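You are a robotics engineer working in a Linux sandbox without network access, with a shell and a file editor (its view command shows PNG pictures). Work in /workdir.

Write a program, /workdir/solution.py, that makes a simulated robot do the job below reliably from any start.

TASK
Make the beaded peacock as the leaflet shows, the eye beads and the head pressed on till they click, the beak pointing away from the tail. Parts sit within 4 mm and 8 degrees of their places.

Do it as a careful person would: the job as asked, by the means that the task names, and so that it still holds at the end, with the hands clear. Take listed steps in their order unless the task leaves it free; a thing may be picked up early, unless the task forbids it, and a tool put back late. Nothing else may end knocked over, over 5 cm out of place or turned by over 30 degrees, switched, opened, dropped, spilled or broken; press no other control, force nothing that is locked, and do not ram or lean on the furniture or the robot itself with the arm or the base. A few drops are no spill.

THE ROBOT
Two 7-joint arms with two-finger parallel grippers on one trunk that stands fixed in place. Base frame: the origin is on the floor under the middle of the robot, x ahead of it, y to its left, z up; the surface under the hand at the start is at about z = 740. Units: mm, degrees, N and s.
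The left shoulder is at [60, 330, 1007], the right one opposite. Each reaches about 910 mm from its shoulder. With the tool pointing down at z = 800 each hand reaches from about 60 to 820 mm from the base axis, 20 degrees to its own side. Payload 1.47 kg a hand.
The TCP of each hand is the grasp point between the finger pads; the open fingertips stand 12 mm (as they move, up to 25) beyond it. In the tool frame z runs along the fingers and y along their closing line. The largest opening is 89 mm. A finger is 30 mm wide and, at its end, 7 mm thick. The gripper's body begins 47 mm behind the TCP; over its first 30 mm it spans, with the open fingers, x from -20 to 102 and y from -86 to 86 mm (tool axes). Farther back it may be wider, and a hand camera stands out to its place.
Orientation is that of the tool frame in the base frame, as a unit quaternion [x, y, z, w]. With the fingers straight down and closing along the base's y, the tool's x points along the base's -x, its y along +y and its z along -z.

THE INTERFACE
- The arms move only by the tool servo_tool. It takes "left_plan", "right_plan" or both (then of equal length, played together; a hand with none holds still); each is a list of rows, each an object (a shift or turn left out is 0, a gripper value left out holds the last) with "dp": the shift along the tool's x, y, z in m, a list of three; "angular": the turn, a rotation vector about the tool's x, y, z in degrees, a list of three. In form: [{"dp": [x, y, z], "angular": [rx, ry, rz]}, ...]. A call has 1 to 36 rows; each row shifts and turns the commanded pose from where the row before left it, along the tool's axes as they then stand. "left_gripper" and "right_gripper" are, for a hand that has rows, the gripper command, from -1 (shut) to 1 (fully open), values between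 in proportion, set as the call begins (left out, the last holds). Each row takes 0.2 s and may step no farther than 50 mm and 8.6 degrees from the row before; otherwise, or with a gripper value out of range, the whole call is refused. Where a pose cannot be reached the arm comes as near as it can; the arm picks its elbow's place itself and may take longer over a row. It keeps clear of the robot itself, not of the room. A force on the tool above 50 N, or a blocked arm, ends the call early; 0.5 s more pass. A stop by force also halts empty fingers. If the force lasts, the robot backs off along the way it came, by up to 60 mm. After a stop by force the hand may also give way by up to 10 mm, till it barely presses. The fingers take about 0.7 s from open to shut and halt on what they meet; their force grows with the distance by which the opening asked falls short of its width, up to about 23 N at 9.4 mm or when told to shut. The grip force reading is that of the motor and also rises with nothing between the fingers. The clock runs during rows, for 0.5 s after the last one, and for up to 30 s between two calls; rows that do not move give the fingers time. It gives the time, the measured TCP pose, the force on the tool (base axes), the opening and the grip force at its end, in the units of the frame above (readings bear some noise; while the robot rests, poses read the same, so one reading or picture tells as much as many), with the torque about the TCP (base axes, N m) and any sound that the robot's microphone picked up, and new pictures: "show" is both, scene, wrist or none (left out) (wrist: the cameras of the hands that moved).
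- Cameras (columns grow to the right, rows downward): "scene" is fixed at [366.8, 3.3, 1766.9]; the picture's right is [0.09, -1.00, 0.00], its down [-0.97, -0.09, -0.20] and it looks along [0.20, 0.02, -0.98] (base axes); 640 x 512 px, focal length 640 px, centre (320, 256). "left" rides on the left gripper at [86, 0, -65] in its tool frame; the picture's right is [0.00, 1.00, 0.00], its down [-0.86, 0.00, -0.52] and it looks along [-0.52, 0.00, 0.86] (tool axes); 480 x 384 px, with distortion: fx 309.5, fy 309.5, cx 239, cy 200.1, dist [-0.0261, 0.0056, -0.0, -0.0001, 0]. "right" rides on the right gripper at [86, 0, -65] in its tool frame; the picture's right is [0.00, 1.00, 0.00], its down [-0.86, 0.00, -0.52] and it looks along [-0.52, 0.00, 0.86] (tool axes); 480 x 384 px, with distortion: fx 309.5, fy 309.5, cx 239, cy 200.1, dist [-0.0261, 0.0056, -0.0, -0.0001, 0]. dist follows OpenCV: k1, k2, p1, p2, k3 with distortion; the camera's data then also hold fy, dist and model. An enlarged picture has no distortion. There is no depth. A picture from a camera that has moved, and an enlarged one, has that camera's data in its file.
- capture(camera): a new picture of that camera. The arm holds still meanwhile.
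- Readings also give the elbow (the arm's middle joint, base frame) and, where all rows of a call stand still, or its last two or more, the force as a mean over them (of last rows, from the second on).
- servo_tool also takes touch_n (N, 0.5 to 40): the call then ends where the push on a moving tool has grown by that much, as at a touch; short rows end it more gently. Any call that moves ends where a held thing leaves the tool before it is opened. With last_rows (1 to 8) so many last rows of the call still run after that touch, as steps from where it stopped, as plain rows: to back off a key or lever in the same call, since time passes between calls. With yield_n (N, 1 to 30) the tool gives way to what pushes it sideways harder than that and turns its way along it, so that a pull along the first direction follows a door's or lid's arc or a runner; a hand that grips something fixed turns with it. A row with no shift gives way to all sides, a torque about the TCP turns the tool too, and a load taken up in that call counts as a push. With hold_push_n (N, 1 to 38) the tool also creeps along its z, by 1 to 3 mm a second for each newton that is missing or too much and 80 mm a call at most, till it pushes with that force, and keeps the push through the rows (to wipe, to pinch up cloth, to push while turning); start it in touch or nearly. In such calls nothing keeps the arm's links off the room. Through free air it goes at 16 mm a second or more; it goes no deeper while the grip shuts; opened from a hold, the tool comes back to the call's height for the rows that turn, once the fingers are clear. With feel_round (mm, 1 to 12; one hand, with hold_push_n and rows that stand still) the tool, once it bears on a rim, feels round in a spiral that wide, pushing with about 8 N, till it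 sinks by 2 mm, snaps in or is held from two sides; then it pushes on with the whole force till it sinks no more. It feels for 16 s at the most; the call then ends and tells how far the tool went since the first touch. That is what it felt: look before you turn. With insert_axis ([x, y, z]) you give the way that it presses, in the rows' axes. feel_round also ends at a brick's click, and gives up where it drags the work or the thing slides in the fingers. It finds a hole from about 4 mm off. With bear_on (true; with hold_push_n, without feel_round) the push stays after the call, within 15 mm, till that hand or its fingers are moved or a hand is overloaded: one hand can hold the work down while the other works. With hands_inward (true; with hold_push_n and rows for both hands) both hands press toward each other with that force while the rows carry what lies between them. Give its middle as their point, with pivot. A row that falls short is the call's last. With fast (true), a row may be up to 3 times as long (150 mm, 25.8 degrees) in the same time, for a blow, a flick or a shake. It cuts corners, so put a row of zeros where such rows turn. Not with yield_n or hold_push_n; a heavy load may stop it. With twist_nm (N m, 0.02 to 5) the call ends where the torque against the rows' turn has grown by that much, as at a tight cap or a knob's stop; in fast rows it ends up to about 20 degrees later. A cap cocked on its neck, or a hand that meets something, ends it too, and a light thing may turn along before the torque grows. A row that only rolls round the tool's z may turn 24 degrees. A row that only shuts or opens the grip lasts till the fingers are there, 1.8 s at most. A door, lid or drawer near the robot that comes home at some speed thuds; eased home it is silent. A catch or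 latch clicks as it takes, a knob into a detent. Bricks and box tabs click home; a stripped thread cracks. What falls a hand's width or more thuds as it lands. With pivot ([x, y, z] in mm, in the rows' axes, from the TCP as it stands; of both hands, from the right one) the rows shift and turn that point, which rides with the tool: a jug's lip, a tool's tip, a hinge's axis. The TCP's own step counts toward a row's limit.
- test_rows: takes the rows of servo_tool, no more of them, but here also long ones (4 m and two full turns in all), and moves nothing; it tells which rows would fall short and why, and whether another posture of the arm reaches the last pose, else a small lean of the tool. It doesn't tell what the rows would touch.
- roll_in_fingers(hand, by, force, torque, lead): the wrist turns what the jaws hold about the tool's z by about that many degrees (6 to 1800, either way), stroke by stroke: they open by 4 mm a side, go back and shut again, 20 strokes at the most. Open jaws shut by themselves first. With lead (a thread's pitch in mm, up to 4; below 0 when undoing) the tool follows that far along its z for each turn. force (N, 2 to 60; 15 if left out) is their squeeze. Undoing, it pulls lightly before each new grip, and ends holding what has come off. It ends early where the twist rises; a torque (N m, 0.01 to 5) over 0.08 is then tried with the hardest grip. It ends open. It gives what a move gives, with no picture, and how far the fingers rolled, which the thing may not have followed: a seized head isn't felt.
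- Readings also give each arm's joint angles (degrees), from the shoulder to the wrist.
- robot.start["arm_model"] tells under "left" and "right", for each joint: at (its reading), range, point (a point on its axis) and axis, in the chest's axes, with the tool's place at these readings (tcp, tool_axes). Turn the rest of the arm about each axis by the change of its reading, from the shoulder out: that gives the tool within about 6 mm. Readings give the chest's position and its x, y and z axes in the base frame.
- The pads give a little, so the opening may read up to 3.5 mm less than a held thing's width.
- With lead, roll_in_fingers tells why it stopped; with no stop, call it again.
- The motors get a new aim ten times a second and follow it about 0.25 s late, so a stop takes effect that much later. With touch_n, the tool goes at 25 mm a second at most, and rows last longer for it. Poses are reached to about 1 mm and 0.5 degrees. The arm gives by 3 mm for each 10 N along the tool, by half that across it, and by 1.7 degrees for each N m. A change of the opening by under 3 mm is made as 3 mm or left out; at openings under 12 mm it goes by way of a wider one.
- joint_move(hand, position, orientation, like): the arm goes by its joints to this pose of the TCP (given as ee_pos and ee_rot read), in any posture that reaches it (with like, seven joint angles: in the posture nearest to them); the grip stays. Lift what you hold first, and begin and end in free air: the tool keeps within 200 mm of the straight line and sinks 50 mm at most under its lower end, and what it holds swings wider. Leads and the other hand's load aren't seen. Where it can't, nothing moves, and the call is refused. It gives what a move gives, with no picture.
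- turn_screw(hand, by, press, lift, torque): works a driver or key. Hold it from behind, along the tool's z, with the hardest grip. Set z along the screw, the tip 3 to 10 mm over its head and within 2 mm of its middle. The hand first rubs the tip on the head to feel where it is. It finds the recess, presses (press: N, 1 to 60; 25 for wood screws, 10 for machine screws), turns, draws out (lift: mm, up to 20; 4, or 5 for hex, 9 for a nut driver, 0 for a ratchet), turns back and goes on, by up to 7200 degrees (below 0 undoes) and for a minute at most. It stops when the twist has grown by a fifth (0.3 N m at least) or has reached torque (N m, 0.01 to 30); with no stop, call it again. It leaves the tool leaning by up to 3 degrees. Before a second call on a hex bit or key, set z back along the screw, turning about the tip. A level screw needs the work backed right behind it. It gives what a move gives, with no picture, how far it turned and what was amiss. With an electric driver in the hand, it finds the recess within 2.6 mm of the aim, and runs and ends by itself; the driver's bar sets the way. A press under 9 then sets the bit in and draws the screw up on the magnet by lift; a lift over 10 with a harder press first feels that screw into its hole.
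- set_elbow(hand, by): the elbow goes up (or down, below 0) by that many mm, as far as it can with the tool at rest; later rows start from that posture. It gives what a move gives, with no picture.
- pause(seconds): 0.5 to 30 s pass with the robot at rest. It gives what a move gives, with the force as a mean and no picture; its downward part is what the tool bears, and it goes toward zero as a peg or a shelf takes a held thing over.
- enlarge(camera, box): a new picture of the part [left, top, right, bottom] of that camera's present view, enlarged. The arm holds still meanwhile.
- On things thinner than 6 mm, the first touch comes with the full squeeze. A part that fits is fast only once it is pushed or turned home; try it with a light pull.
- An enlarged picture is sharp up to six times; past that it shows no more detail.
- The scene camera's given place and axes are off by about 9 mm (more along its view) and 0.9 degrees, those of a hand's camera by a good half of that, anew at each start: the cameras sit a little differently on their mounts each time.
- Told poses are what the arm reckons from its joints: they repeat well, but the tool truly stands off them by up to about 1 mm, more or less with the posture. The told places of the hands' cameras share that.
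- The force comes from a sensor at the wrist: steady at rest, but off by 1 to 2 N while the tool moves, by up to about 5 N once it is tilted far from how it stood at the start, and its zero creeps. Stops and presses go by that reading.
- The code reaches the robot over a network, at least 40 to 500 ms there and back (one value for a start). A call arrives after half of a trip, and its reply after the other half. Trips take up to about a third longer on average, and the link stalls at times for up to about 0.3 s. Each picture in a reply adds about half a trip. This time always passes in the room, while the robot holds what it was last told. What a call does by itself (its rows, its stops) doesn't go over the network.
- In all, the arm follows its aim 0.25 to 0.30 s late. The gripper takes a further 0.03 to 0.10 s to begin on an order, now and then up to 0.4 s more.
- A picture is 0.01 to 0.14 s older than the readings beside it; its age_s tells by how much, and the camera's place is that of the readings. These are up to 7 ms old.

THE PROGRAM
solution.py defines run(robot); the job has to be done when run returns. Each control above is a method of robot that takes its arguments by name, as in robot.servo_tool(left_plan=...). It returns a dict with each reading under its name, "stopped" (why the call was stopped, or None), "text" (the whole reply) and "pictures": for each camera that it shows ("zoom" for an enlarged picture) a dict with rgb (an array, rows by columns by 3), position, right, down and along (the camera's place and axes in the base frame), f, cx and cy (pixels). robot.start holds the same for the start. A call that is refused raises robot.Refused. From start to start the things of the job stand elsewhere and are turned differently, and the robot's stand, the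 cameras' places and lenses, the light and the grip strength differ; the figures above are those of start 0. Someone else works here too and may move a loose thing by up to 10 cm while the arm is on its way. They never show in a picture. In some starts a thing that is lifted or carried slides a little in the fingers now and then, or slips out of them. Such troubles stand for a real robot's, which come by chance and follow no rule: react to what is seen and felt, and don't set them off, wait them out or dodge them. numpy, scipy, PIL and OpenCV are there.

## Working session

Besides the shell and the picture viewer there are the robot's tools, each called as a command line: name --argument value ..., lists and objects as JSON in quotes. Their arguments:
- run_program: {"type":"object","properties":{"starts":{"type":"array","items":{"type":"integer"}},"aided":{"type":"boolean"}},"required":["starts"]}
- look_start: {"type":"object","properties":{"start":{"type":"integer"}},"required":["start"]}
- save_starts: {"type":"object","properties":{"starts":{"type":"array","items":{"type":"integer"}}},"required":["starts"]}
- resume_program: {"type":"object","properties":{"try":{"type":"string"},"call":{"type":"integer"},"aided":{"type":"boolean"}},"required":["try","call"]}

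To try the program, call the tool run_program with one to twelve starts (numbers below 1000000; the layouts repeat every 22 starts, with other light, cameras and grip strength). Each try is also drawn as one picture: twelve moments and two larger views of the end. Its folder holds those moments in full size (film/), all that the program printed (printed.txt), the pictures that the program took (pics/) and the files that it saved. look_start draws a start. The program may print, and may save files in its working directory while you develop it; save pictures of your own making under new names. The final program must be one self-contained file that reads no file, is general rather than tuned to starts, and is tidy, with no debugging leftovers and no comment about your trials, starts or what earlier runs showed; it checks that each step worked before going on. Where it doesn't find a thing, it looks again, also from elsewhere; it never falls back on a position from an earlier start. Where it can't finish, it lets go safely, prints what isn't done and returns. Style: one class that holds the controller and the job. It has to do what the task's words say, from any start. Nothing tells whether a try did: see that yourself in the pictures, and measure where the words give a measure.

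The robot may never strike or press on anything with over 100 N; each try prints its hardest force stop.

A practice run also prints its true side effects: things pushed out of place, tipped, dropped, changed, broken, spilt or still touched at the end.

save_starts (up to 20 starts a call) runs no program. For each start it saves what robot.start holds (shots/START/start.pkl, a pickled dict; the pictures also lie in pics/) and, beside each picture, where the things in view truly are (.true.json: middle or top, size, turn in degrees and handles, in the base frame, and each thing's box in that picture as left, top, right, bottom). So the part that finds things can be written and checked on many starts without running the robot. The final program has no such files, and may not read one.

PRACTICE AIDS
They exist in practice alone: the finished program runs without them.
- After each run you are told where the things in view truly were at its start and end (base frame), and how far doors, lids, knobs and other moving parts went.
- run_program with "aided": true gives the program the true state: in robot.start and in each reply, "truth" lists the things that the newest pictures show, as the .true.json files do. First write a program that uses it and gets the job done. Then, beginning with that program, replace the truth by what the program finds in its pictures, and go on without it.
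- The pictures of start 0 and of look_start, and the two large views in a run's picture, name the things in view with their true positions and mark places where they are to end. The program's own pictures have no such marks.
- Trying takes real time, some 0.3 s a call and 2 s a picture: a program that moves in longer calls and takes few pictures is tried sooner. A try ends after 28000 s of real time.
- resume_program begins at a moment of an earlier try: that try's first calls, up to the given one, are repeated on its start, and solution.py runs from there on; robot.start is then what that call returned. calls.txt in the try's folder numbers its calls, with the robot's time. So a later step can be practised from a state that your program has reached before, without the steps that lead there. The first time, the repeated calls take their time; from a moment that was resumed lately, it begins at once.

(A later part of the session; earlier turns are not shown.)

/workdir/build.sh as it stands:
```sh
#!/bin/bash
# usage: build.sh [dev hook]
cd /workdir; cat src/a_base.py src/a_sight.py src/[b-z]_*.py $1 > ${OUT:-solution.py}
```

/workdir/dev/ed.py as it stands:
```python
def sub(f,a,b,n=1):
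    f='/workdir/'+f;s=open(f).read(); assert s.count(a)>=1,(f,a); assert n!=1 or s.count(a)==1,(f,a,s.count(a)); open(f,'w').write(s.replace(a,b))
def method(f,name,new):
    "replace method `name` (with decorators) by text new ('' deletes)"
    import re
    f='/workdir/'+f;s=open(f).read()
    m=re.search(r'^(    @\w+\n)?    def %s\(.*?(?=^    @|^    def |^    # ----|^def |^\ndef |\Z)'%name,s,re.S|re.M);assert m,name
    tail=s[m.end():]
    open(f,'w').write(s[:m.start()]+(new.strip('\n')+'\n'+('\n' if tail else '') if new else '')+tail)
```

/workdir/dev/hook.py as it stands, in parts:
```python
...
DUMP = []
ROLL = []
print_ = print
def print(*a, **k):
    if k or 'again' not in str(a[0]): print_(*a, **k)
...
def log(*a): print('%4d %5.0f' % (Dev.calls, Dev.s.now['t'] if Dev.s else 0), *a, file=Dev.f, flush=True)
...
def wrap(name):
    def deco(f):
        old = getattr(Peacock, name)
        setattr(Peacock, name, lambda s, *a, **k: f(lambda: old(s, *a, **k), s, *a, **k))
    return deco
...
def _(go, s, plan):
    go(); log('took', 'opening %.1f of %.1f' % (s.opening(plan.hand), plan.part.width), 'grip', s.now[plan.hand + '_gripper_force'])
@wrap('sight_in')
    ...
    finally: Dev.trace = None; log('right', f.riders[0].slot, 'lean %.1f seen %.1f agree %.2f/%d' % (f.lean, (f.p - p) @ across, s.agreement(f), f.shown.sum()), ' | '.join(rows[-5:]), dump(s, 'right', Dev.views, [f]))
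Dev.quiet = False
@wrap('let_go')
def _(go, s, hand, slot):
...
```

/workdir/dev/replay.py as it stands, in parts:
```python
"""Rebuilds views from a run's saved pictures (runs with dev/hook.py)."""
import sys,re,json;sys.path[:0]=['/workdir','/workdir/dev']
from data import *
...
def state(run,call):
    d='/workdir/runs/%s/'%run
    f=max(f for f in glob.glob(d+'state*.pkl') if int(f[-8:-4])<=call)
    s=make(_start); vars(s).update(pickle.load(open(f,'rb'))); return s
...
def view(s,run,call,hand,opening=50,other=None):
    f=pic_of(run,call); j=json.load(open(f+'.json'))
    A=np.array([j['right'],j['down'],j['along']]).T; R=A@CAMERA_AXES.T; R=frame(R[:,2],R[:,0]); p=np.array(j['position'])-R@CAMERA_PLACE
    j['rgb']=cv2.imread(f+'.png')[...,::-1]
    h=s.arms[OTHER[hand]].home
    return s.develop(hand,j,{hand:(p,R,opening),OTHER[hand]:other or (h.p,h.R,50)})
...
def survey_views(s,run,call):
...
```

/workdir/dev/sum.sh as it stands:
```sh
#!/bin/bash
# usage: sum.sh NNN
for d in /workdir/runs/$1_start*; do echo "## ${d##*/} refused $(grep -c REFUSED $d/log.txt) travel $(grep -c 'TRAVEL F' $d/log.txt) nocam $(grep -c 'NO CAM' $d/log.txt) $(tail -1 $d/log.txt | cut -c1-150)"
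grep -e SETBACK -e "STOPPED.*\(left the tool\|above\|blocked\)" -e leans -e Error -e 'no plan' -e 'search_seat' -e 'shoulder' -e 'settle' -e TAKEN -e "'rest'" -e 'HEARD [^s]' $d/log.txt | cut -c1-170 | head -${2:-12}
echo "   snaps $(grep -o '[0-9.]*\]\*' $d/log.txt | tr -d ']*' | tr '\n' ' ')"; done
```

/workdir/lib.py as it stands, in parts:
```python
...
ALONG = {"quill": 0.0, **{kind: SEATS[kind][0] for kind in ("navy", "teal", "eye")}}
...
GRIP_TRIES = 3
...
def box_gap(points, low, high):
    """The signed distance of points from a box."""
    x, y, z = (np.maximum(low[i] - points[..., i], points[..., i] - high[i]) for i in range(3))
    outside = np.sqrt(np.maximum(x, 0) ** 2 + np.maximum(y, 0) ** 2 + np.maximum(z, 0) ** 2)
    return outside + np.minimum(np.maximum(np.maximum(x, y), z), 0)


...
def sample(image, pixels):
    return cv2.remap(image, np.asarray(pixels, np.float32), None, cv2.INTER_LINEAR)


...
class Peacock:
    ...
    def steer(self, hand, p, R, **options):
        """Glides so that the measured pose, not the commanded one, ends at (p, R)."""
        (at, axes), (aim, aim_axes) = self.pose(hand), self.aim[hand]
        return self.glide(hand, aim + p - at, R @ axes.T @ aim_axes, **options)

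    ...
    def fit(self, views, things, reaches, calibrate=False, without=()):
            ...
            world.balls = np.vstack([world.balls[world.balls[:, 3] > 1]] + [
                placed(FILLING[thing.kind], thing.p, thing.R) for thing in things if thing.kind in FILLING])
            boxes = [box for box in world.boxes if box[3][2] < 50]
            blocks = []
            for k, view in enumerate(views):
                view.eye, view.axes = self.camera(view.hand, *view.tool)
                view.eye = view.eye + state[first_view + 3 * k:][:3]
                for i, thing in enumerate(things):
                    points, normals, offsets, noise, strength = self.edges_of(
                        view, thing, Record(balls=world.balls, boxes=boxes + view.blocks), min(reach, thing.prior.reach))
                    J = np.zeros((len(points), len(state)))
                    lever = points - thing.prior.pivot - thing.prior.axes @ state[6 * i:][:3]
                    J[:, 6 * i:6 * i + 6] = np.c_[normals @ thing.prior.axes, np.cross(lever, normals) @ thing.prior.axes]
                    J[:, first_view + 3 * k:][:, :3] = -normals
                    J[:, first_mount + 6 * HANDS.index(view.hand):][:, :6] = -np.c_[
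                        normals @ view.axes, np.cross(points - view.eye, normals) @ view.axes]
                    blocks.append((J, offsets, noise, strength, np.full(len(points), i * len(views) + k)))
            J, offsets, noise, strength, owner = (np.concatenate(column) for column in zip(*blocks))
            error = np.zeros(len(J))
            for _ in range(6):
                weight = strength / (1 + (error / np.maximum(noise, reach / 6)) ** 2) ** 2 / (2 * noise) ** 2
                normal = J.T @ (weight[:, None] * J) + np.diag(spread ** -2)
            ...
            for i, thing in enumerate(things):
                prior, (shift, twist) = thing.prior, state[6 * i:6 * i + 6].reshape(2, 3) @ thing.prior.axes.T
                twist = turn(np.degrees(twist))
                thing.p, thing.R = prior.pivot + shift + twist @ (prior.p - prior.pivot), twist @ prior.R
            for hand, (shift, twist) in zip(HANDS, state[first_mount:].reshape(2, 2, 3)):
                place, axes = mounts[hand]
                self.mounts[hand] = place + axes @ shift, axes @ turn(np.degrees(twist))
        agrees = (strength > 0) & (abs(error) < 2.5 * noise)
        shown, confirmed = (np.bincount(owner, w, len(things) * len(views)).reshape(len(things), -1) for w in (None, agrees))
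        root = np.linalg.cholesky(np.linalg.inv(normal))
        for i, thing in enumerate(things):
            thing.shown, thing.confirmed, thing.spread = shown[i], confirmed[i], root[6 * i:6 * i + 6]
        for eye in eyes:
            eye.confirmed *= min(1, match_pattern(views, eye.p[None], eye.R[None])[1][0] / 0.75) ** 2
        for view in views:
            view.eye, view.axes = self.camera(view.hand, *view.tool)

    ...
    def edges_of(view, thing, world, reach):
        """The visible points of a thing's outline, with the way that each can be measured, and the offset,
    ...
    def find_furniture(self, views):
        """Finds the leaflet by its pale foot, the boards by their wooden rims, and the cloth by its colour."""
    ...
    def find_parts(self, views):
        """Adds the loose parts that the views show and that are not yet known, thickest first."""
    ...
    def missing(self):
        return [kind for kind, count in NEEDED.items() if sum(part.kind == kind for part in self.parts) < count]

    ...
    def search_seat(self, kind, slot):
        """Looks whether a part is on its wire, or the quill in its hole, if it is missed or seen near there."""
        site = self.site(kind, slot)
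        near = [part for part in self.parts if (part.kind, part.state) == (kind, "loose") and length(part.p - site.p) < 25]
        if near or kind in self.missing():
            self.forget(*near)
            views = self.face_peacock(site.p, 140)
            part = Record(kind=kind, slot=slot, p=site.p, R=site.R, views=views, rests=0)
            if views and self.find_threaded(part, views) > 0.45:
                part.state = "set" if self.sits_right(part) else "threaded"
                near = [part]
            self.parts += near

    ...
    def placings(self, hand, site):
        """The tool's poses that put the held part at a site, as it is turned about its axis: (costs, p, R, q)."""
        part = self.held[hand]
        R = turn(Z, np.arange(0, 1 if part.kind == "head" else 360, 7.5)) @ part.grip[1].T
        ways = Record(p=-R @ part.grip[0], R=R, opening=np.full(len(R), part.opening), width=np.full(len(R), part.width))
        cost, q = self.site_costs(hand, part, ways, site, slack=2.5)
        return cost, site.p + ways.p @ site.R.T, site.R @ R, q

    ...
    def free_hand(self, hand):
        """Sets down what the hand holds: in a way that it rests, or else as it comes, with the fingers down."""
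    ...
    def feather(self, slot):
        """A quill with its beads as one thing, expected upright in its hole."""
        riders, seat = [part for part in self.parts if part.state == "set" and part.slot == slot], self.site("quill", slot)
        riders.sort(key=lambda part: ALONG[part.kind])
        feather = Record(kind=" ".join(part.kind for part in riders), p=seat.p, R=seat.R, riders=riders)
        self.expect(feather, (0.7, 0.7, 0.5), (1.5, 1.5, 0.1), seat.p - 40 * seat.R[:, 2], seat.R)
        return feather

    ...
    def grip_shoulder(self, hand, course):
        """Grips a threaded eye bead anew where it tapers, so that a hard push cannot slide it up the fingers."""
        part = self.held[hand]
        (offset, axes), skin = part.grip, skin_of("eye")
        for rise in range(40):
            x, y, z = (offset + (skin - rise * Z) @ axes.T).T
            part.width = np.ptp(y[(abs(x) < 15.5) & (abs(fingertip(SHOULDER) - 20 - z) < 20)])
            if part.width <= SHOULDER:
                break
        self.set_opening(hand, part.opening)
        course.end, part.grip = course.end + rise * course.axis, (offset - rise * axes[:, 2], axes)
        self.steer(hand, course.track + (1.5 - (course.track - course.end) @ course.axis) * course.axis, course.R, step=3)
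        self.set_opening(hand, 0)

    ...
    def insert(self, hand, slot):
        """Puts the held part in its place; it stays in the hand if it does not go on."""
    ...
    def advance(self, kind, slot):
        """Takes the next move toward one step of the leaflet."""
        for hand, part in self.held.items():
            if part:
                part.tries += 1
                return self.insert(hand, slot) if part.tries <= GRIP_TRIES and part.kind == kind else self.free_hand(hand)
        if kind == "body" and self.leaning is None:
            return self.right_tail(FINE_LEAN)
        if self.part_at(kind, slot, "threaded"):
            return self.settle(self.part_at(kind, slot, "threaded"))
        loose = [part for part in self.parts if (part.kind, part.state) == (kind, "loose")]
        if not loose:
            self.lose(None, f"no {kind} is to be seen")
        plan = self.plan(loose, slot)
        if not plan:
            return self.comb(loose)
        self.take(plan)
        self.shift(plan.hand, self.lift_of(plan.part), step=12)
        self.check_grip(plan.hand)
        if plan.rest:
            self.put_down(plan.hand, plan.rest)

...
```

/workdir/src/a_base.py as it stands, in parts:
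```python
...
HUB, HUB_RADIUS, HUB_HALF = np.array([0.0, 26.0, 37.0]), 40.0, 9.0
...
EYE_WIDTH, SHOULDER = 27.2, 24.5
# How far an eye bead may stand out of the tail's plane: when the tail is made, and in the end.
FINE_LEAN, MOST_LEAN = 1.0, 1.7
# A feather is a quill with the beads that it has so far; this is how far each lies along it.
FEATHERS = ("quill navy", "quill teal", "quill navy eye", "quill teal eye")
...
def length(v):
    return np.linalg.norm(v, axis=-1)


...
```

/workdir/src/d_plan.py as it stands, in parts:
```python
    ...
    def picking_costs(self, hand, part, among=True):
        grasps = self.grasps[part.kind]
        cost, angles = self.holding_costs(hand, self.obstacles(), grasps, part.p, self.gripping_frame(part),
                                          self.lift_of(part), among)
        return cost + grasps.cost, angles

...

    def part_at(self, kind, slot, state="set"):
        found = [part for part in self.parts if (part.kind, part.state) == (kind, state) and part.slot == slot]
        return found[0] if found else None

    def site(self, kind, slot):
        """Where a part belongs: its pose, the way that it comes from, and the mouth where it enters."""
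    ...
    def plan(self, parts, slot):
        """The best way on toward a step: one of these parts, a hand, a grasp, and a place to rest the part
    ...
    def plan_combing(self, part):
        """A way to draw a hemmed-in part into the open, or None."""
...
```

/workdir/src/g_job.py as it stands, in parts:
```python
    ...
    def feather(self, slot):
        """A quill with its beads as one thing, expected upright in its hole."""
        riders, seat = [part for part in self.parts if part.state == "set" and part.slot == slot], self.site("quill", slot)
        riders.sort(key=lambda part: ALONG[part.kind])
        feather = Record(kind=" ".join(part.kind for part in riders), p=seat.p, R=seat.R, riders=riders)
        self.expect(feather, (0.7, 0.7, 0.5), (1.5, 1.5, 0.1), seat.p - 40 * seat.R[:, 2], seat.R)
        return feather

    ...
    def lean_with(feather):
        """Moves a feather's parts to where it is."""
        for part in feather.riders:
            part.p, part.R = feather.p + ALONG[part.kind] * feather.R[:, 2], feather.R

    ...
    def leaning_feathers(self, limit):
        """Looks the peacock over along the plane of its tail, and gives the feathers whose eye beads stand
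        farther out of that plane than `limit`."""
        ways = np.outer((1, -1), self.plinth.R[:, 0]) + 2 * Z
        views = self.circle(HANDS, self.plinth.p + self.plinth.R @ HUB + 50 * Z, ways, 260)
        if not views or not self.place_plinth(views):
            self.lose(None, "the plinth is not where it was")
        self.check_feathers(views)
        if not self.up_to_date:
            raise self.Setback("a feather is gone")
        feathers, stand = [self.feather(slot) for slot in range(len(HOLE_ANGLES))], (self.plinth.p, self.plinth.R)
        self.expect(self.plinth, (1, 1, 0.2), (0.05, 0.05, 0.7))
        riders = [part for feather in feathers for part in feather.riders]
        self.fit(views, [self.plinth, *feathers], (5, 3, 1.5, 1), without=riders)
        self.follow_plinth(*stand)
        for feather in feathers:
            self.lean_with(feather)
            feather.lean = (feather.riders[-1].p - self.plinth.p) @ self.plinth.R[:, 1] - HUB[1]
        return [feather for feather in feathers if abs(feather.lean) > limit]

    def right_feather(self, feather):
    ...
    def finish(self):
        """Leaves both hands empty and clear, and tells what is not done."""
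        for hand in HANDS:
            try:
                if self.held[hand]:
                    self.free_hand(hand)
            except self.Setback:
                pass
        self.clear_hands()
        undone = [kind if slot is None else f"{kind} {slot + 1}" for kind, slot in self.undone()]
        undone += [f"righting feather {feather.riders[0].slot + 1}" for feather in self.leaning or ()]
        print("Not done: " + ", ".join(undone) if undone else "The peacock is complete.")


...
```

```bash
cd /workdir && cat > /tmp/e3.py <<'E'
import sys;sys.path[:0]=['/workdir/dev']
from ed import *
sub('src/g_job.py','''        for feather in feathers:
            self.lean_with(feather)
            feather.lean = (feather.riders[-1].p - self.plinth.p) @ self.plinth.R[:, 1] - HUB[1]
        return [feather for feather in feathers if abs(feather.lean) > limit]
''','''        for slot, feather in enumerate(feathers):
            self.lean_with(feather)
            seat = self.site("quill", slot)
            offset = feather.riders[-1].p - seat.p
            feather.lean, feather.off = offset @ self.plinth.R[:, 1], length(np.cross(offset, seat.axis))
        return [feather for feather in feathers if abs(feather.lean) > limit and feather.off > TOLERANCE - 1]
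''')
sub('src/g_job.py','''farther out of that plane than `limit`."""''','''farther out of that plane than `limit`, and so far off their places that it matters."""''')
sub('src/g_job.py','''        undone += [f"righting feather {feather.riders[0].slot + 1}" for feather in self.leaning or ()]
''','''        undone += [f"righting feather {feather.riders[0].slot + 1}" for feather in self.leaning or ()
                   if feather.off > TOLERANCE]
''')
sub('src/a_base.py','''# How far an eye bead may stand out of the tail's plane: when the tail is made, and in the end.
FINE_LEAN, MOST_LEAN = 1.0, 1.7
''','''# How far a part may sit off its place, and an eye bead out of the tail's plane: once the tail is made, and in the end.
TOLERANCE, FINE_LEAN, MOST_LEAN = 4.0, 1.2, 1.7
''')
E
python3 /tmp/e3.py; cat src/a_sight.py; awk 'length>120{print FILENAME": "FNR": "length}' src/*.py
```

```text
# -------------------------------------------------------------------- pictures

def eye_skin(heights, angles):
    """Points on an eye bead, at these heights and these angles round it."""
    radii = np.interp(heights, *np.array(PROFILES["eye"][0]).T)
    return np.c_[radii * np.cos(np.radians(angles)), radii * np.sin(np.radians(angles)), heights]


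def eye_pattern():
    """Points all over an eye bead, their normals, and for each of its rolls which colour each point has."""
    heights, angles = (grid.ravel() for grid in np.meshgrid(np.arange(-18, 19, 2.0), np.arange(0, 360, 7.5)))
    rolls, points = np.arange(-45, 45, 7.5), eye_skin(heights, angles)
    around = (angles - rolls[:, None] + 45) % 90 - 45
    ring_index = sum(np.hypot((heights - middle) / half, around / spread) < 1 for _, middle, half, spread in EYE_RINGS)
    return Record(points=points, normals=unit(points * [1, 1, 0.4]), rolls=rolls,
                  colours=["green"] + [colour for colour, *_ in EYE_RINGS], has=np.eye(4)[ring_index])


def shape_of(kind):
    """What a camera sees of a thing: convex solids, and flat outlines that face one way."""
    def solid(points, colour):
        return Record(points=points, colour=colour, facing=None)

    def flat(points, colour, facing, within=80):
        return Record(points=points, colour=colour, facing=facing, within=within)

    if kind == "plinth":
        arc = np.vstack([HUB + HUB_RADIUS * turn(Y, np.linspace(-90, 90, 46)) @ Z,
                         [[side * HUB_RADIUS, HUB[1], SLAB[2]] for side in (-1, 1)]])
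        return [solid(np.vstack([arc - HUB_HALF * Y, arc + HUB_HALF * Y]), "gold"),
                solid(POST + lathe([(POST_SEAT, 2), (POST_TOP - 2, 2), (POST_TOP, 1)], 16), "gold"),
                solid(POST + lathe([(SLAB[2], 12), (SLAB[2] + 2, 12)]), "gold"),
                flat(corners(-SLAB, SLAB)[1::2], "pale", Z)]
    if kind == "plinth body":
        bead = shape_of("body")[0]
        return shape_of("plinth") + [solid(bead.points + POST + SEATS["body"][0] * Z, bead.colour)]
    if kind in FEATHERS:
        return [solid(piece.points + ALONG[name] * Z, piece.colour) for name in kind.split()
                for piece in shape_of(name) if piece.facing is None]
    if kind in BOARDS:
        half = np.r_[BOARDS[kind].half - 3, BOARD_HEIGHT]
        return [flat(corners(-half, half)[1::2], "no wood", Z)]
    shape = [solid(points, colour) for points, colour in zip(pieces_of(kind), PIECE_COLOURS[kind])]
    if kind != "quill":
        ways = [-Z] if kind in ("eye", "head") else [-Z, Z]
        shape += [flat(ring(way * (-FOOT[kind] - 0.5), Z, 2.9, 16), "dark", way, 55) for way in ways]
    if kind == "eye":
        colour, middle, half, spread = EYE_RINGS[-1]
        across, along, _ = ring(np.zeros(3), Z, 1, 16).T
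        spot = eye_skin(middle + half * along, spread * across)
        shape += [flat(spot @ R.T, colour, R[:, 0], 62) for R in turn(Z, np.arange(0, 360, 90.0))]
    return shape


SHAPES = {kind: shape_of(kind) for kind in [*FILLING, *BOARDS, "plinth"]}
PATTERN = eye_pattern()


def colour_maps(image):
    """How much each pixel has of each colour, from 0 to 255, in a picture where the table is (1, 1, 1)."""
    hue, _, value = cv2.split(cv2.cvtColor(image, cv2.COLOR_RGB2HSV))
    vivid = (value - image.min(2)) / (value + 0.12)

    def band(x, low, high, soft):
        return np.clip(np.minimum(x - low, high - x) / soft + 0.5, 0, 1)

    strong = band(vivid, 0.23, 9, 0.16)
    warm = hue + 60 * np.maximum(vivid - 0.48, 0)
    maps = {"gold": strong * band(warm, 32, 75, 5), "green": strong * band(hue, 65, 160, 8),
            "teal": strong * band(hue, 160, 200, 8), "blue": strong * band(hue, 223, 262, 6),
            "cloth": strong * band(hue, 200, 223, 6),
            "wood": band(warm, 4, 31, 5) * band(vivid, 0.14, 9, 0.12), "pale": image.min(2) * 1.2 - 0.8}
    maps["plume"] = strong * np.maximum(band(warm, 32, 160, 5), 0.8 * band(hue, 150, 262, 8))
    maps["head"] = np.maximum(maps["blue"], np.maximum(maps["gold"], maps["teal"]))
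    maps["vivid"] = strong * (band(warm, 32, 205, 5) + band(hue, 223, 262, 6))
    maps["no wood"], maps["dark"] = 1 - maps["wood"], 1.25 - 1.3 * np.sqrt(value)
    return {name: (255 * np.clip(m, 0, 1)).astype(np.uint8) for name, m in maps.items()}


def project(view, points):
    """The pixels of points in a view, and how many mm a pixel spans at each."""
    local = (points - view.eye) @ view.axes
    span = np.maximum(local[..., 2], 1) / view.f
    return local[..., :2] / span[..., None] + view.centre, span


def sight_line(view, pixels):
    return (pixels - view.centre) / view.f @ view.axes[:, :2].T + view.axes[:, 2]


def in_picture(view, pixels, margin=0):
    return ((pixels >= margin) & (pixels <= np.array(view.image.shape[1::-1]) - 1 - margin)).all(-1)


def sample(image, pixels):
    return cv2.remap(image, np.asarray(pixels, np.float32), None, cv2.INTER_LINEAR)


def paint(canvas, pixels, value):
    cv2.fillConvexPoly(canvas, cv2.convexHull((pixels * 8).astype(np.int32)), value, shift=3)


def silhouette(view, kind, p, R):
    """The pixels of each solid of a thing."""
    return [project(view, p + piece.points @ R.T)[0] for piece in SHAPES[kind] if piece.facing is None]


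def hand_blocks(p, R, opening):
    """A gripper as boxes (p, R, low corner, high corner), a little larger than life."""
    return [(p, R * [1, side, 1], low - 1.4, high + 1.4) for low, high in hand_boxes(opening) for side in (1, -1)]


def hidden(eye, points, world):
    """Which points lie behind a ball or a box of the world."""
    distance, ways = length(points - eye)[:, None], unit(points - eye)
    centres = world.balls[:, :3] - eye
    along = ways @ centres.T
    chord = np.maximum(world.balls[:, 3] - 0.6, 0) ** 2 - (centres ** 2).sum(1) + along ** 2
    behind = ((chord > 0) & (along > 0) & (along - np.sqrt(abs(chord)) < distance - 1.2)).any(1)
    p, R, low, high = (np.array(column, float) for column in zip(*world.boxes))
    origin = (eye - p)[:, None] @ R
    steps = (np.stack([low + 0.6, high - 0.6])[:, :, None] - origin) / (ways @ R + 1e-9)
    enter, leave = steps.min(0).max(2), steps.max(0).min(2)
    return behind | ((enter < leave) & (enter > 0) & (enter < distance.T)).any(0)


def outline(view, thing):
    """Points spread along the outline of a thing's pieces, their outward normals in the picture, and the pieces."""
    found = [(np.zeros((0, 3)), np.zeros((0, 2)), np.zeros(0, int))]
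    for index, piece in enumerate(SHAPES[thing.kind]):
        points = thing.p + piece.points @ thing.R.T
        if piece.facing is not None and angle(thing.R @ piece.facing, view.eye - points[0]) > piece.within:
            continue
        pixels, span = project(view, points)
        if span.min() * view.f < 20:
            continue
        hull = cv2.convexHull(pixels.astype(np.float32), returnPoints=False)[:, 0]
        hull = np.r_[hull, hull[0]]
        sides = np.diff(pixels[hull], axis=0)
        run = np.r_[0, np.cumsum(length(sides))]
        step = max(2.5, 1.2 / span.mean(), run[-1] / 160)
        at = np.arange(step / 2, run[-1], step)
        side = np.searchsorted(run, at) - 1
        spread = np.column_stack([np.interp(at, run, column) for column in points[hull].T])
        found.append((spread, unit(sides[side])[:, ::-1] * [1, -1], np.full(len(at), index)))
    return [np.concatenate(column) for column in zip(*found)]


def find_edges(view, pixels, normals, colours, reach):
    """Along each normal, the offset in pixels of the edge that has its colour inside, and that edge's strength.

    The points first vote for a common shift, so that stray edges do not draw them apart."""
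    offsets = np.arange(-np.ceil(reach) - 3, np.ceil(reach) + 3.1, 0.5)
    line = pixels[:, None] + offsets[:, None] * normals[:, None]
    profile = sample(view.image, line)
    share = np.zeros(line.shape[:2])
    for name in set(colours):
        share[colours == name] = sample(view.maps[name], line[colours == name]) / 255
    contrast = length(profile[:, 6:-2] - profile[:, 2:-6])
    polarity = np.clip(1.6 * (share[:, :-8] - share[:, 8:]), 0, 1)
    strength = contrast / (contrast + 0.08) * polarity * in_picture(view, line[:, 4:-4], 3)
    offsets = offsets[4:-4]
    shifts = np.stack(np.meshgrid(*[np.linspace(-reach, reach, 15)] * 2), -1).reshape(-1, 2)
    shifts = shifts[length(shifts) <= reach]
    rows = np.arange(len(pixels))
    votes = strength[rows, np.round((shifts @ normals.T - offsets[0]) * 2).astype(int)].sum(1)
    expected = normals @ shifts[np.argmax(votes * (1 - 0.25 * (length(shifts) / reach) ** 2))]
    before, here, after = contrast[:, :-2], contrast[:, 1:-1], contrast[:, 2:]
    strength = strength[:, 1:-1] * (here >= before) * (here > after)
    near = np.exp(-0.5 * ((offsets[1:-1] - expected[:, None]) / max(reach / 3, 1.5)) ** 2)
    best = rows, np.argmax(strength * near, 1)
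    fine = 0.25 * (before[best] - after[best]) / np.minimum(before[best] - 2 * here[best] + after[best], -1e-6)
    return offsets[1:-1][best[1]] + np.clip(fine, -0.3, 0.3), strength[best] * (near[best] > 0.05)


def match_pattern(views, p, R):
    """For a stack of poses of an eye bead: how much of its skin shows its pattern at the best roll, what share
    that is of the skin that shows any of its colours, and that roll."""
    points = p[:, None] + PATTERN.points @ R.transpose(0, 2, 1)
    normals, seen, skin = PATTERN.normals @ R.transpose(0, 2, 1), np.zeros(points.shape[:2] + (4,)), 1e-6
    for view in views:
        pixels, span = project(view, points)
        weight = np.maximum((unit(view.eye - points) * normals).sum(-1) - 0.3, 0) / span * in_picture(view, pixels)
        if weight.any():
            seen += np.dstack([sample(view.maps[name], pixels) for name in PATTERN.colours]) * weight[..., None] / 255
            skin = skin + weight.sum(1)
    matched = np.tensordot(seen, PATTERN.has, ((1, 2), (1, 2)))
    return matched.max(1) / skin, (matched.max(1) + 4) / (seen.sum((1, 2)) + 5), PATTERN.rolls[matched.argmax(1)]


def search_pattern(views, p):
    """The pose near p at which the views show the most of an eye bead's pattern."""
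    heights = np.linspace(-1, 1, 120)
    turns = frame(apply(turn(Z, 137.5 * np.arange(120)), np.c_[np.sqrt(1 - heights ** 2), 0 * heights, heights]))
    places, steps = np.tile(p, (120, 1)), np.vstack([np.zeros(3), np.eye(3), -np.eye(3)])
    for count, step in ((24, 3.0), (16, 3.0), (8, 2.0), (4, 1.5)):
        best = np.argsort(-match_pattern(views, places, turns)[0])[:count]
        places, turns = places[best, None] + step * steps, np.repeat(turns[best], len(steps), 0)
        best = match_pattern(views, places.reshape(-1, 3), turns)[0].reshape(count, -1).argmax(1)
        places, turns = places[np.arange(count), best], turns[::len(steps)]
    best = match_pattern(views, places, turns)[0].argmax()
    return places[best], turns[best]


def rest_turns(kind):
    """The ways in which a thing can stand or lie."""
    def spun(R, step, span=360):
        return turn(Z, np.arange(0, span, step, dtype=float)) @ R

    if kind == "plinth":
        return spun(np.eye(3), 8)
    if kind == "head":
        return np.vstack([spun(np.eye(3), 30)] + [spun(frame(X, Z) @ turn(Z, roll), 15) for roll in HEAD_ROLLS])
    lying = spun(frame(X, Z), 7.5 if kind == "quill" else 15, 360 if kind in ("quill", "eye") else 180)
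    return np.vstack([np.eye(3)[None], lying])


def floor_under(points, boxes, margin=0.0):
    """The height above the table of what a thing at each point would rest on."""
    heights = [np.where(box_gap((points - p) @ R * [1, 1, 0], low * [1, 1, 0] - 99 * Z, high + 99 * Z) < margin, high[2], 0)
               for p, R, low, high in boxes if R[2, 2] > 0.99 and high[2] < 50]
    return np.max(heights + [0 * points[..., 0]], 0)


def match(views, kind, eye, way, boxes=()):
    """The resting pose near a line of sight whose silhouettes cover the most of a thing's colour and the least
    of any other: (area gained, share of the silhouette that it makes, p, R). Explained pixels count for nothing."""
    turns, cloud = rest_turns(kind), np.vstack([piece.points for piece in SHAPES[kind] if piece.facing is None])
    if kind == "plinth":
        cell, reach, rests, levels = 2.5, 28, np.zeros(len(turns)), np.zeros(1)
    else:
        cell, reach = 1.4, {"quill": 16, "head": 20}.get(kind, 10)
        rests, levels = -(cloud @ turns[:, 2].T).min(0), np.array([0, BOARD_HEIGHT, SLAB[2]])
    size = int(length(cloud).max() / cell) + 2
    centres = eye + way * ((TABLE + rests[:, None] + levels)[..., None] - eye[2]) / way[2]
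    grid = np.stack(np.meshgrid(*[cell * np.arange(-reach, reach + 1)] * 2, [0]), -1).reshape(-1, 3)
    gain, seen = np.zeros(centres.shape[:2] + (len(grid),), np.float32), []
    half, middle = size + reach + 10, centres[:, 0].mean(0)
    for view in views:
        pixel, span = project(view, middle)
        span /= cell
        if not in_picture(view, pixel, -size / span / 2):
            continue
        window = pixel + np.stack(np.meshgrid(*[np.arange(-half, half + 1)] * 2), -1) / span
        free = sample(view.free, window) / np.float32(255)
        evidence = free * (sample(view.maps[COLOUR[kind]], window) / np.float32(127.5) - 1)
        spots = np.float32((project(view, centres)[0] - pixel) * span + half)
        around = np.float32((project(view, middle + grid)[0] - pixel) * span)
        stamps = np.zeros((len(turns), 2 * size + 1, 2 * size + 1), np.uint8)
        for i, R in enumerate(turns):
            origin, scale = project(view, centres[i, 0])
            for pixels in silhouette(view, kind, centres[i, 0], R):
                paint(stamps[i], (pixels - origin) * scale / cell + size, 1)
            response = cv2.filter2D(evidence, -1, stamps[i].astype(np.float32), borderType=cv2.BORDER_CONSTANT)
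            gain[i] += sample(response, spots[i][:, None] + around)
        seen.append((free, stamps, spots, around))
    best = gain.argmax(2)
    places, gain = centres + grid[best], gain.max(2)
    low, high = (floor_under(places, boxes, margin) for margin in (-4, 16))
    if kind == "quill":
        low, high = np.minimum(low, BOARD_HEIGHT), np.minimum(high, SLAB[2])
        high[0] = np.minimum(high[0], BOARD_HEIGHT)
    gain -= abs(gain) * np.where((levels < low) | (levels > high), 0.6, 0.06 * (levels != floor_under(places, boxes)))
    i, level = np.unravel_index(gain.argmax(), gain.shape)
    area = sum(sample(free, (spots[i, level] + around[best[i, level]] + np.argwhere(stamps[i])[:, ::-1] - size)[None]).sum()
               for free, stamps, spots, around in seen)
    return gain.max(), gain.max() / max(area, 1), places[i, level], turns[i]


def deepest_spot(views, colour):
    """The middle of the thickest unexplained patch of a colour: (radius in mm, view, pixel)."""
    spots = []
    for view in views:
        mask = cv2.morphologyEx(view.maps[colour], cv2.MORPH_CLOSE, np.ones((5, 5), np.uint8))
        depth = cv2.distanceTransform(((mask > 110) & (view.seeds > 0)).astype(np.uint8), cv2.DIST_L2, 5)
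        _, radius, _, pixel = cv2.minMaxLoc(depth)
        pixel = np.array(pixel, float)
        spots.append((radius * (TABLE + 20 - view.eye[2]) / sight_line(view, pixel)[2] / view.f, view, pixel))
    return max(spots, key=lambda spot: spot[0])


def chart(views, colour, height):
    """A grid on a level plane, and by how much each of its points has more of a colour than most."""
    xs, ys = np.arange(300, 1000, 2.0), np.arange(-700, 760, 2.0)
    plane = np.stack(np.meshgrid(xs, ys, [TABLE + height]), -1)[:, :, 0]
    total, count = np.zeros((2, len(ys), len(xs)), np.float32)
    for view in views:
        pixels = project(view, plane)[0]
        clear = sample(view.clear, pixels) / 255
        total += clear * sample(view.maps[colour], pixels)
        count += clear
    mosaic = total / np.maximum(count, 0.5)
    return plane, (mosaic - np.median(mosaic[count > 0.5])) * (count > 0.5)


def find_flat(views, colour, height, strokes, x_range, y_range):
    """The pose, roughly square to the robot, at which weighted strokes cover the most of a colour on a level plane."""
    plane, mosaic = chart(views, colour, height)
    allowed = (plane[..., :2] > (x_range[0], y_range[0])).all(-1) & (plane[..., :2] < (x_range[1], y_range[1])).all(-1)
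    options = []
    for R in turn(Z, np.arange(-20, 21, 2.0)):
        stamp = np.zeros((241, 241), np.float32)
        for start, end, width, weight in strokes:
            ends = [tuple(np.round(((R[:2, :2] @ point) / 2 + 120) * 8).astype(int)) for point in (start, end)]
            cv2.line(stamp, *ends, weight, width // 2, shift=3)
        response = np.where(allowed, cv2.filter2D(mosaic, -1, stamp, borderType=cv2.BORDER_CONSTANT), -np.inf)
        best = np.unravel_index(response.argmax(), response.shape)
        options.append((response[best], plane[best] - height * Z, R))
    return max(options, key=lambda option: option[0])[1:]
src/a_sight.py: 222: 124
src/a_sight.py: 267: 124
src/f_see.py: 70: 121
src/f_see.py: 73: 122
src/f_see.py: 94: 125
src/g_job.py: 87: 123
src/g_job.py: 220: 121
src/g_job.py: 275: 123
src/g_job.py: 470: 122
src/g_job.py: 616: 122
```

```bash
cd /workdir && cat > /tmp/e4.py <<'E'
import sys;sys.path[:0]=['/workdir/dev']
from ed import *
sub('src/a_sight.py','''    heights = [np.where(box_gap((points - p) @ R * [1, 1, 0], low * [1, 1, 0] - 99 * Z, high + 99 * Z) < margin, high[2], 0)
''','''    heights = [high[2] * (box_gap((points - p) @ R * [1, 1, 0], low * [1, 1, 0] - 99 * Z, high + 99 * Z) < margin)
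''')
sub('src/a_sight.py','''    area = sum(sample(free, (spots[i, level] + around[best[i, level]] + np.argwhere(stamps[i])[:, ::-1] - size)[None]).sum()
               for free, stamps, spots, around in seen)
''','''    area = 0
    for free, stamps, spots, around in seen:
        corner = spots[i, level] + around[best[i, level]] - size
        area += sample(free, corner + np.argwhere(stamps[i])[None, :, ::-1]).sum()
''')
sub('src/f_see.py','''                    points, normals, offsets, noise, strength = self.edges_of(
                        view, thing, Record(balls=world.balls, boxes=boxes + view.blocks), min(reach, thing.prior.reach))
                    J = np.zeros((len(points), len(state)))
                    lever = points - thing.prior.pivot - thing.prior.axes @ state[6 * i:][:3]
                    J[:, 6 * i:6 * i + 6] = np.c_[normals @ thing.prior.axes, np.cross(lever, normals) @ thing.prior.axes]
''','''                    prior = thing.prior
                    points, normals, offsets, noise, strength = self.edges_of(
                        view, thing, Record(balls=world.balls, boxes=boxes + view.blocks), min(reach, prior.reach))
                    J = np.zeros((len(points), len(state)))
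                    lever = points - prior.pivot - prior.axes @ state[6 * i:][:3]
                    J[:, 6 * i:6 * i + 6] = np.c_[normals @ prior.axes, np.cross(lever, normals) @ prior.axes]
''')
sub('src/f_see.py','''        shown, confirmed = (np.bincount(owner, w, len(things) * len(views)).reshape(len(things), -1) for w in (None, agrees))
''','''        shown, confirmed = (np.bincount(owner, weights, len(things) * len(views)).reshape(len(things), -1)
                            for weights in (None, agrees))
''')
sub('src/g_job.py','''        near = [part for part in self.parts if (part.kind, part.state) == (kind, "loose") and length(part.p - site.p) < 25]
''','''        near = [part for part in self.loose(kind) if length(part.p - site.p) < 25]
''')
sub('src/g_job.py','''        loose = [part for part in self.parts if (part.kind, part.state) == (kind, "loose")]
        if not loose:''','''        loose = self.loose(kind)
        if not loose:''')
sub('src/d_plan.py','''    def part_at(self, kind, slot, state="set"):''','''    def loose(self, kind):
        return [part for part in self.parts if (part.kind, part.state) == (kind, "loose")]

    def part_at(self, kind, slot, state="set"):''')
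sub('src/g_job.py','''        ways = Record(p=-R @ part.grip[0], R=R, opening=np.full(len(R), part.opening), width=np.full(len(R), part.width))
''','''        ways = Record(p=-R @ part.grip[0], R=R, opening=np.full(len(R), part.opening),
                      width=np.full(len(R), part.width))
''')
sub('src/g_job.py','''        riders, seat = [part for part in self.parts if part.state == "set" and part.slot == slot], self.site("quill", slot)
        riders.sort(key=lambda part: ALONG[part.kind])
''','''        riders = [part for part in self.parts if part.state == "set" and part.slot == slot]
        riders.sort(key=lambda part: ALONG[part.kind])
        seat = self.site("quill", slot)
''')
sub('src/g_job.py','''        self.steer(hand, course.track + (1.5 - (course.track - course.end) @ course.axis) * course.axis, course.R, step=3)
''','''        above = (course.track - course.end) @ course.axis
        self.steer(hand, course.track + (1.5 - above) * course.axis, course.R, step=3)
''')
sub('src/g_job.py','''                return self.insert(hand, slot) if part.tries <= GRIP_TRIES and part.kind == kind else self.free_hand(hand)
''','''                worth_trying = part.tries <= GRIP_TRIES and part.kind == kind
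                return self.insert(hand, slot) if worth_trying else self.free_hand(hand)
''')
E
python3 /tmp/e4.py; awk 'length>120{print FILENAME": "FNR": "length}' src/*.py; OUT=lib.py ./build.sh; cat > /tmp/t4.py <<'E'
import sys;sys.path[:0]=['/workdir','/workdir/dev']
from replay import *
s=state('026_start52',78)
views=survey_views(s,'026_start52',78);print(len(views))
old=[(p.kind,p.p.round()) for p in s.parts]
s.parts=[];s.find_furniture(views);s.find_parts(views)
print(s.missing(),len(s.parts))
for p in s.parts: print(p.kind,min(length(p.p-q) for k,q in old if k==p.kind).round(1),end='; ')
E
python3 /tmp/t4.py
```

```text
16
['eye'] 16
body 0.4; eye 0.5; eye 1.5; eye 1.0; eye 1.0; head 1.4; teal 1.8; navy 1.9; quill 1.6; teal 1.1; navy 1.6; navy 1.8; quill 1.0; quill 1.4; quill 0.8; quill 1.1; 
```

```bash
cd /workdir && cp lib.py /tmp/lib_new.py && cat src_025/a_base.py src_025/a_sight.py src_025/[b-z]_*.py > lib.py && python3 /tmp/t4.py; cp /tmp/lib_new.py lib.py; grep -c enlarge runs/026_start52/calls.txt; sed -n 1,3p runs/026_start52/log.txt | cut -c1-600
```

```text
16
['eye'] 16
body 0.4; eye 0.5; eye 1.5; eye 1.0; eye 1.0; head 1.4; teal 1.8; navy 1.9; quill 1.6; teal 1.1; navy 1.6; navy 1.8; quill 1.0; quill 1.4; quill 0.8; quill 1.1; 222
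   0     0 survey
  78   136 surveyed ([690.0, 1.1, 740.8], 168.8, 'agree 0.91') missing [] [('body', 560, -406, 761), ('eye', 797, -348, 753), ('eye', 750, -348, 762), ('eye', 796, -186, 753), ('eye', 656, -310, 762), ('eye', 744, -235, 763), ('head', 624, -266, 758), ('teal', 571, 191, 757), ('navy', 582, 248, 757), ('quill', 732, 274, 799), ('teal', 689, 151, 767), ('navy', 653, 313, 767), ('navy', 779, 250, 757), ('quill', 733, 315, 799), ('quill', 732, 231, 799), ('quill', 733, 189, 799), ('quill', 732, 147, 799)]
  78   136 == plan quill 0 left cost 1.5 [732.6, 315.1, 799.1] up 1.00 slant 75 h 26 w 4.0 gc 0.0 None cpu 5
```

```bash
cd /workdir && python3 - <<'E'
import sys;sys.path[:0]=['/workdir/dev']
from ed import *
sub('dev/hook.py','ROLL = []\n','ROLL = []\nENDWISE = ["navy", "teal", "eye", "body"]\n')
sub('dev/hook.py','''Dev.quiet = False
''','''@wrap('picking_costs')
def _(go, s, hand, part, among=True):
    c, q = go()
    if part.kind in ENDWISE and not part.rests and part.R[2, 2] < 0.5 and length(part.p[:2] - [450, 0]) > 90:
        e = np.where(abs(s.grasps[part.kind].R[:, 2, 1]) > 0.9, c, np.inf)
        if np.isfinite(e).any(): c = e
    return c, q
''')
sub('dev/hook.py','''    go(); log('took', 'opening''','''    go()
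    if abs(s.grasps[plan.part.kind].R[plan.grasp, 2, 1]) > 0.9:
        log('ENDWISE'); ENDWISE.remove(plan.part.kind) if plan.part.kind in ENDWISE else 0
    log('took', 'opening''')
sub('dev/sum.sh',"-e TAKEN","-e TAKEN -e ENDWISE")
E
cat > /tmp/t5.py <<'E'
import sys;sys.path[:0]=['/workdir','/workdir/dev']
from replay import *
s=state('026_start52',780)
part=s.loose('navy')[0]; print(part.p,part.R[:,2]); cb=s.plan_combing(part); print(cb and (cb.cost,cb.draw,cb.opening))
s.bad_poses=[]
print(s.picking_costs('left',part)[0].min())
E
python3 /tmp/t5.py; ./build.sh dev/hook.py; cp -r src src_027
```

```text
[869.5 250.7 749.3] [-0.6  0.8 -0. ]
(np.float64(-19.060295123170498), array([-41.2, -23.8,   0. ]), np.float64(26.691257782457885))
inf
```

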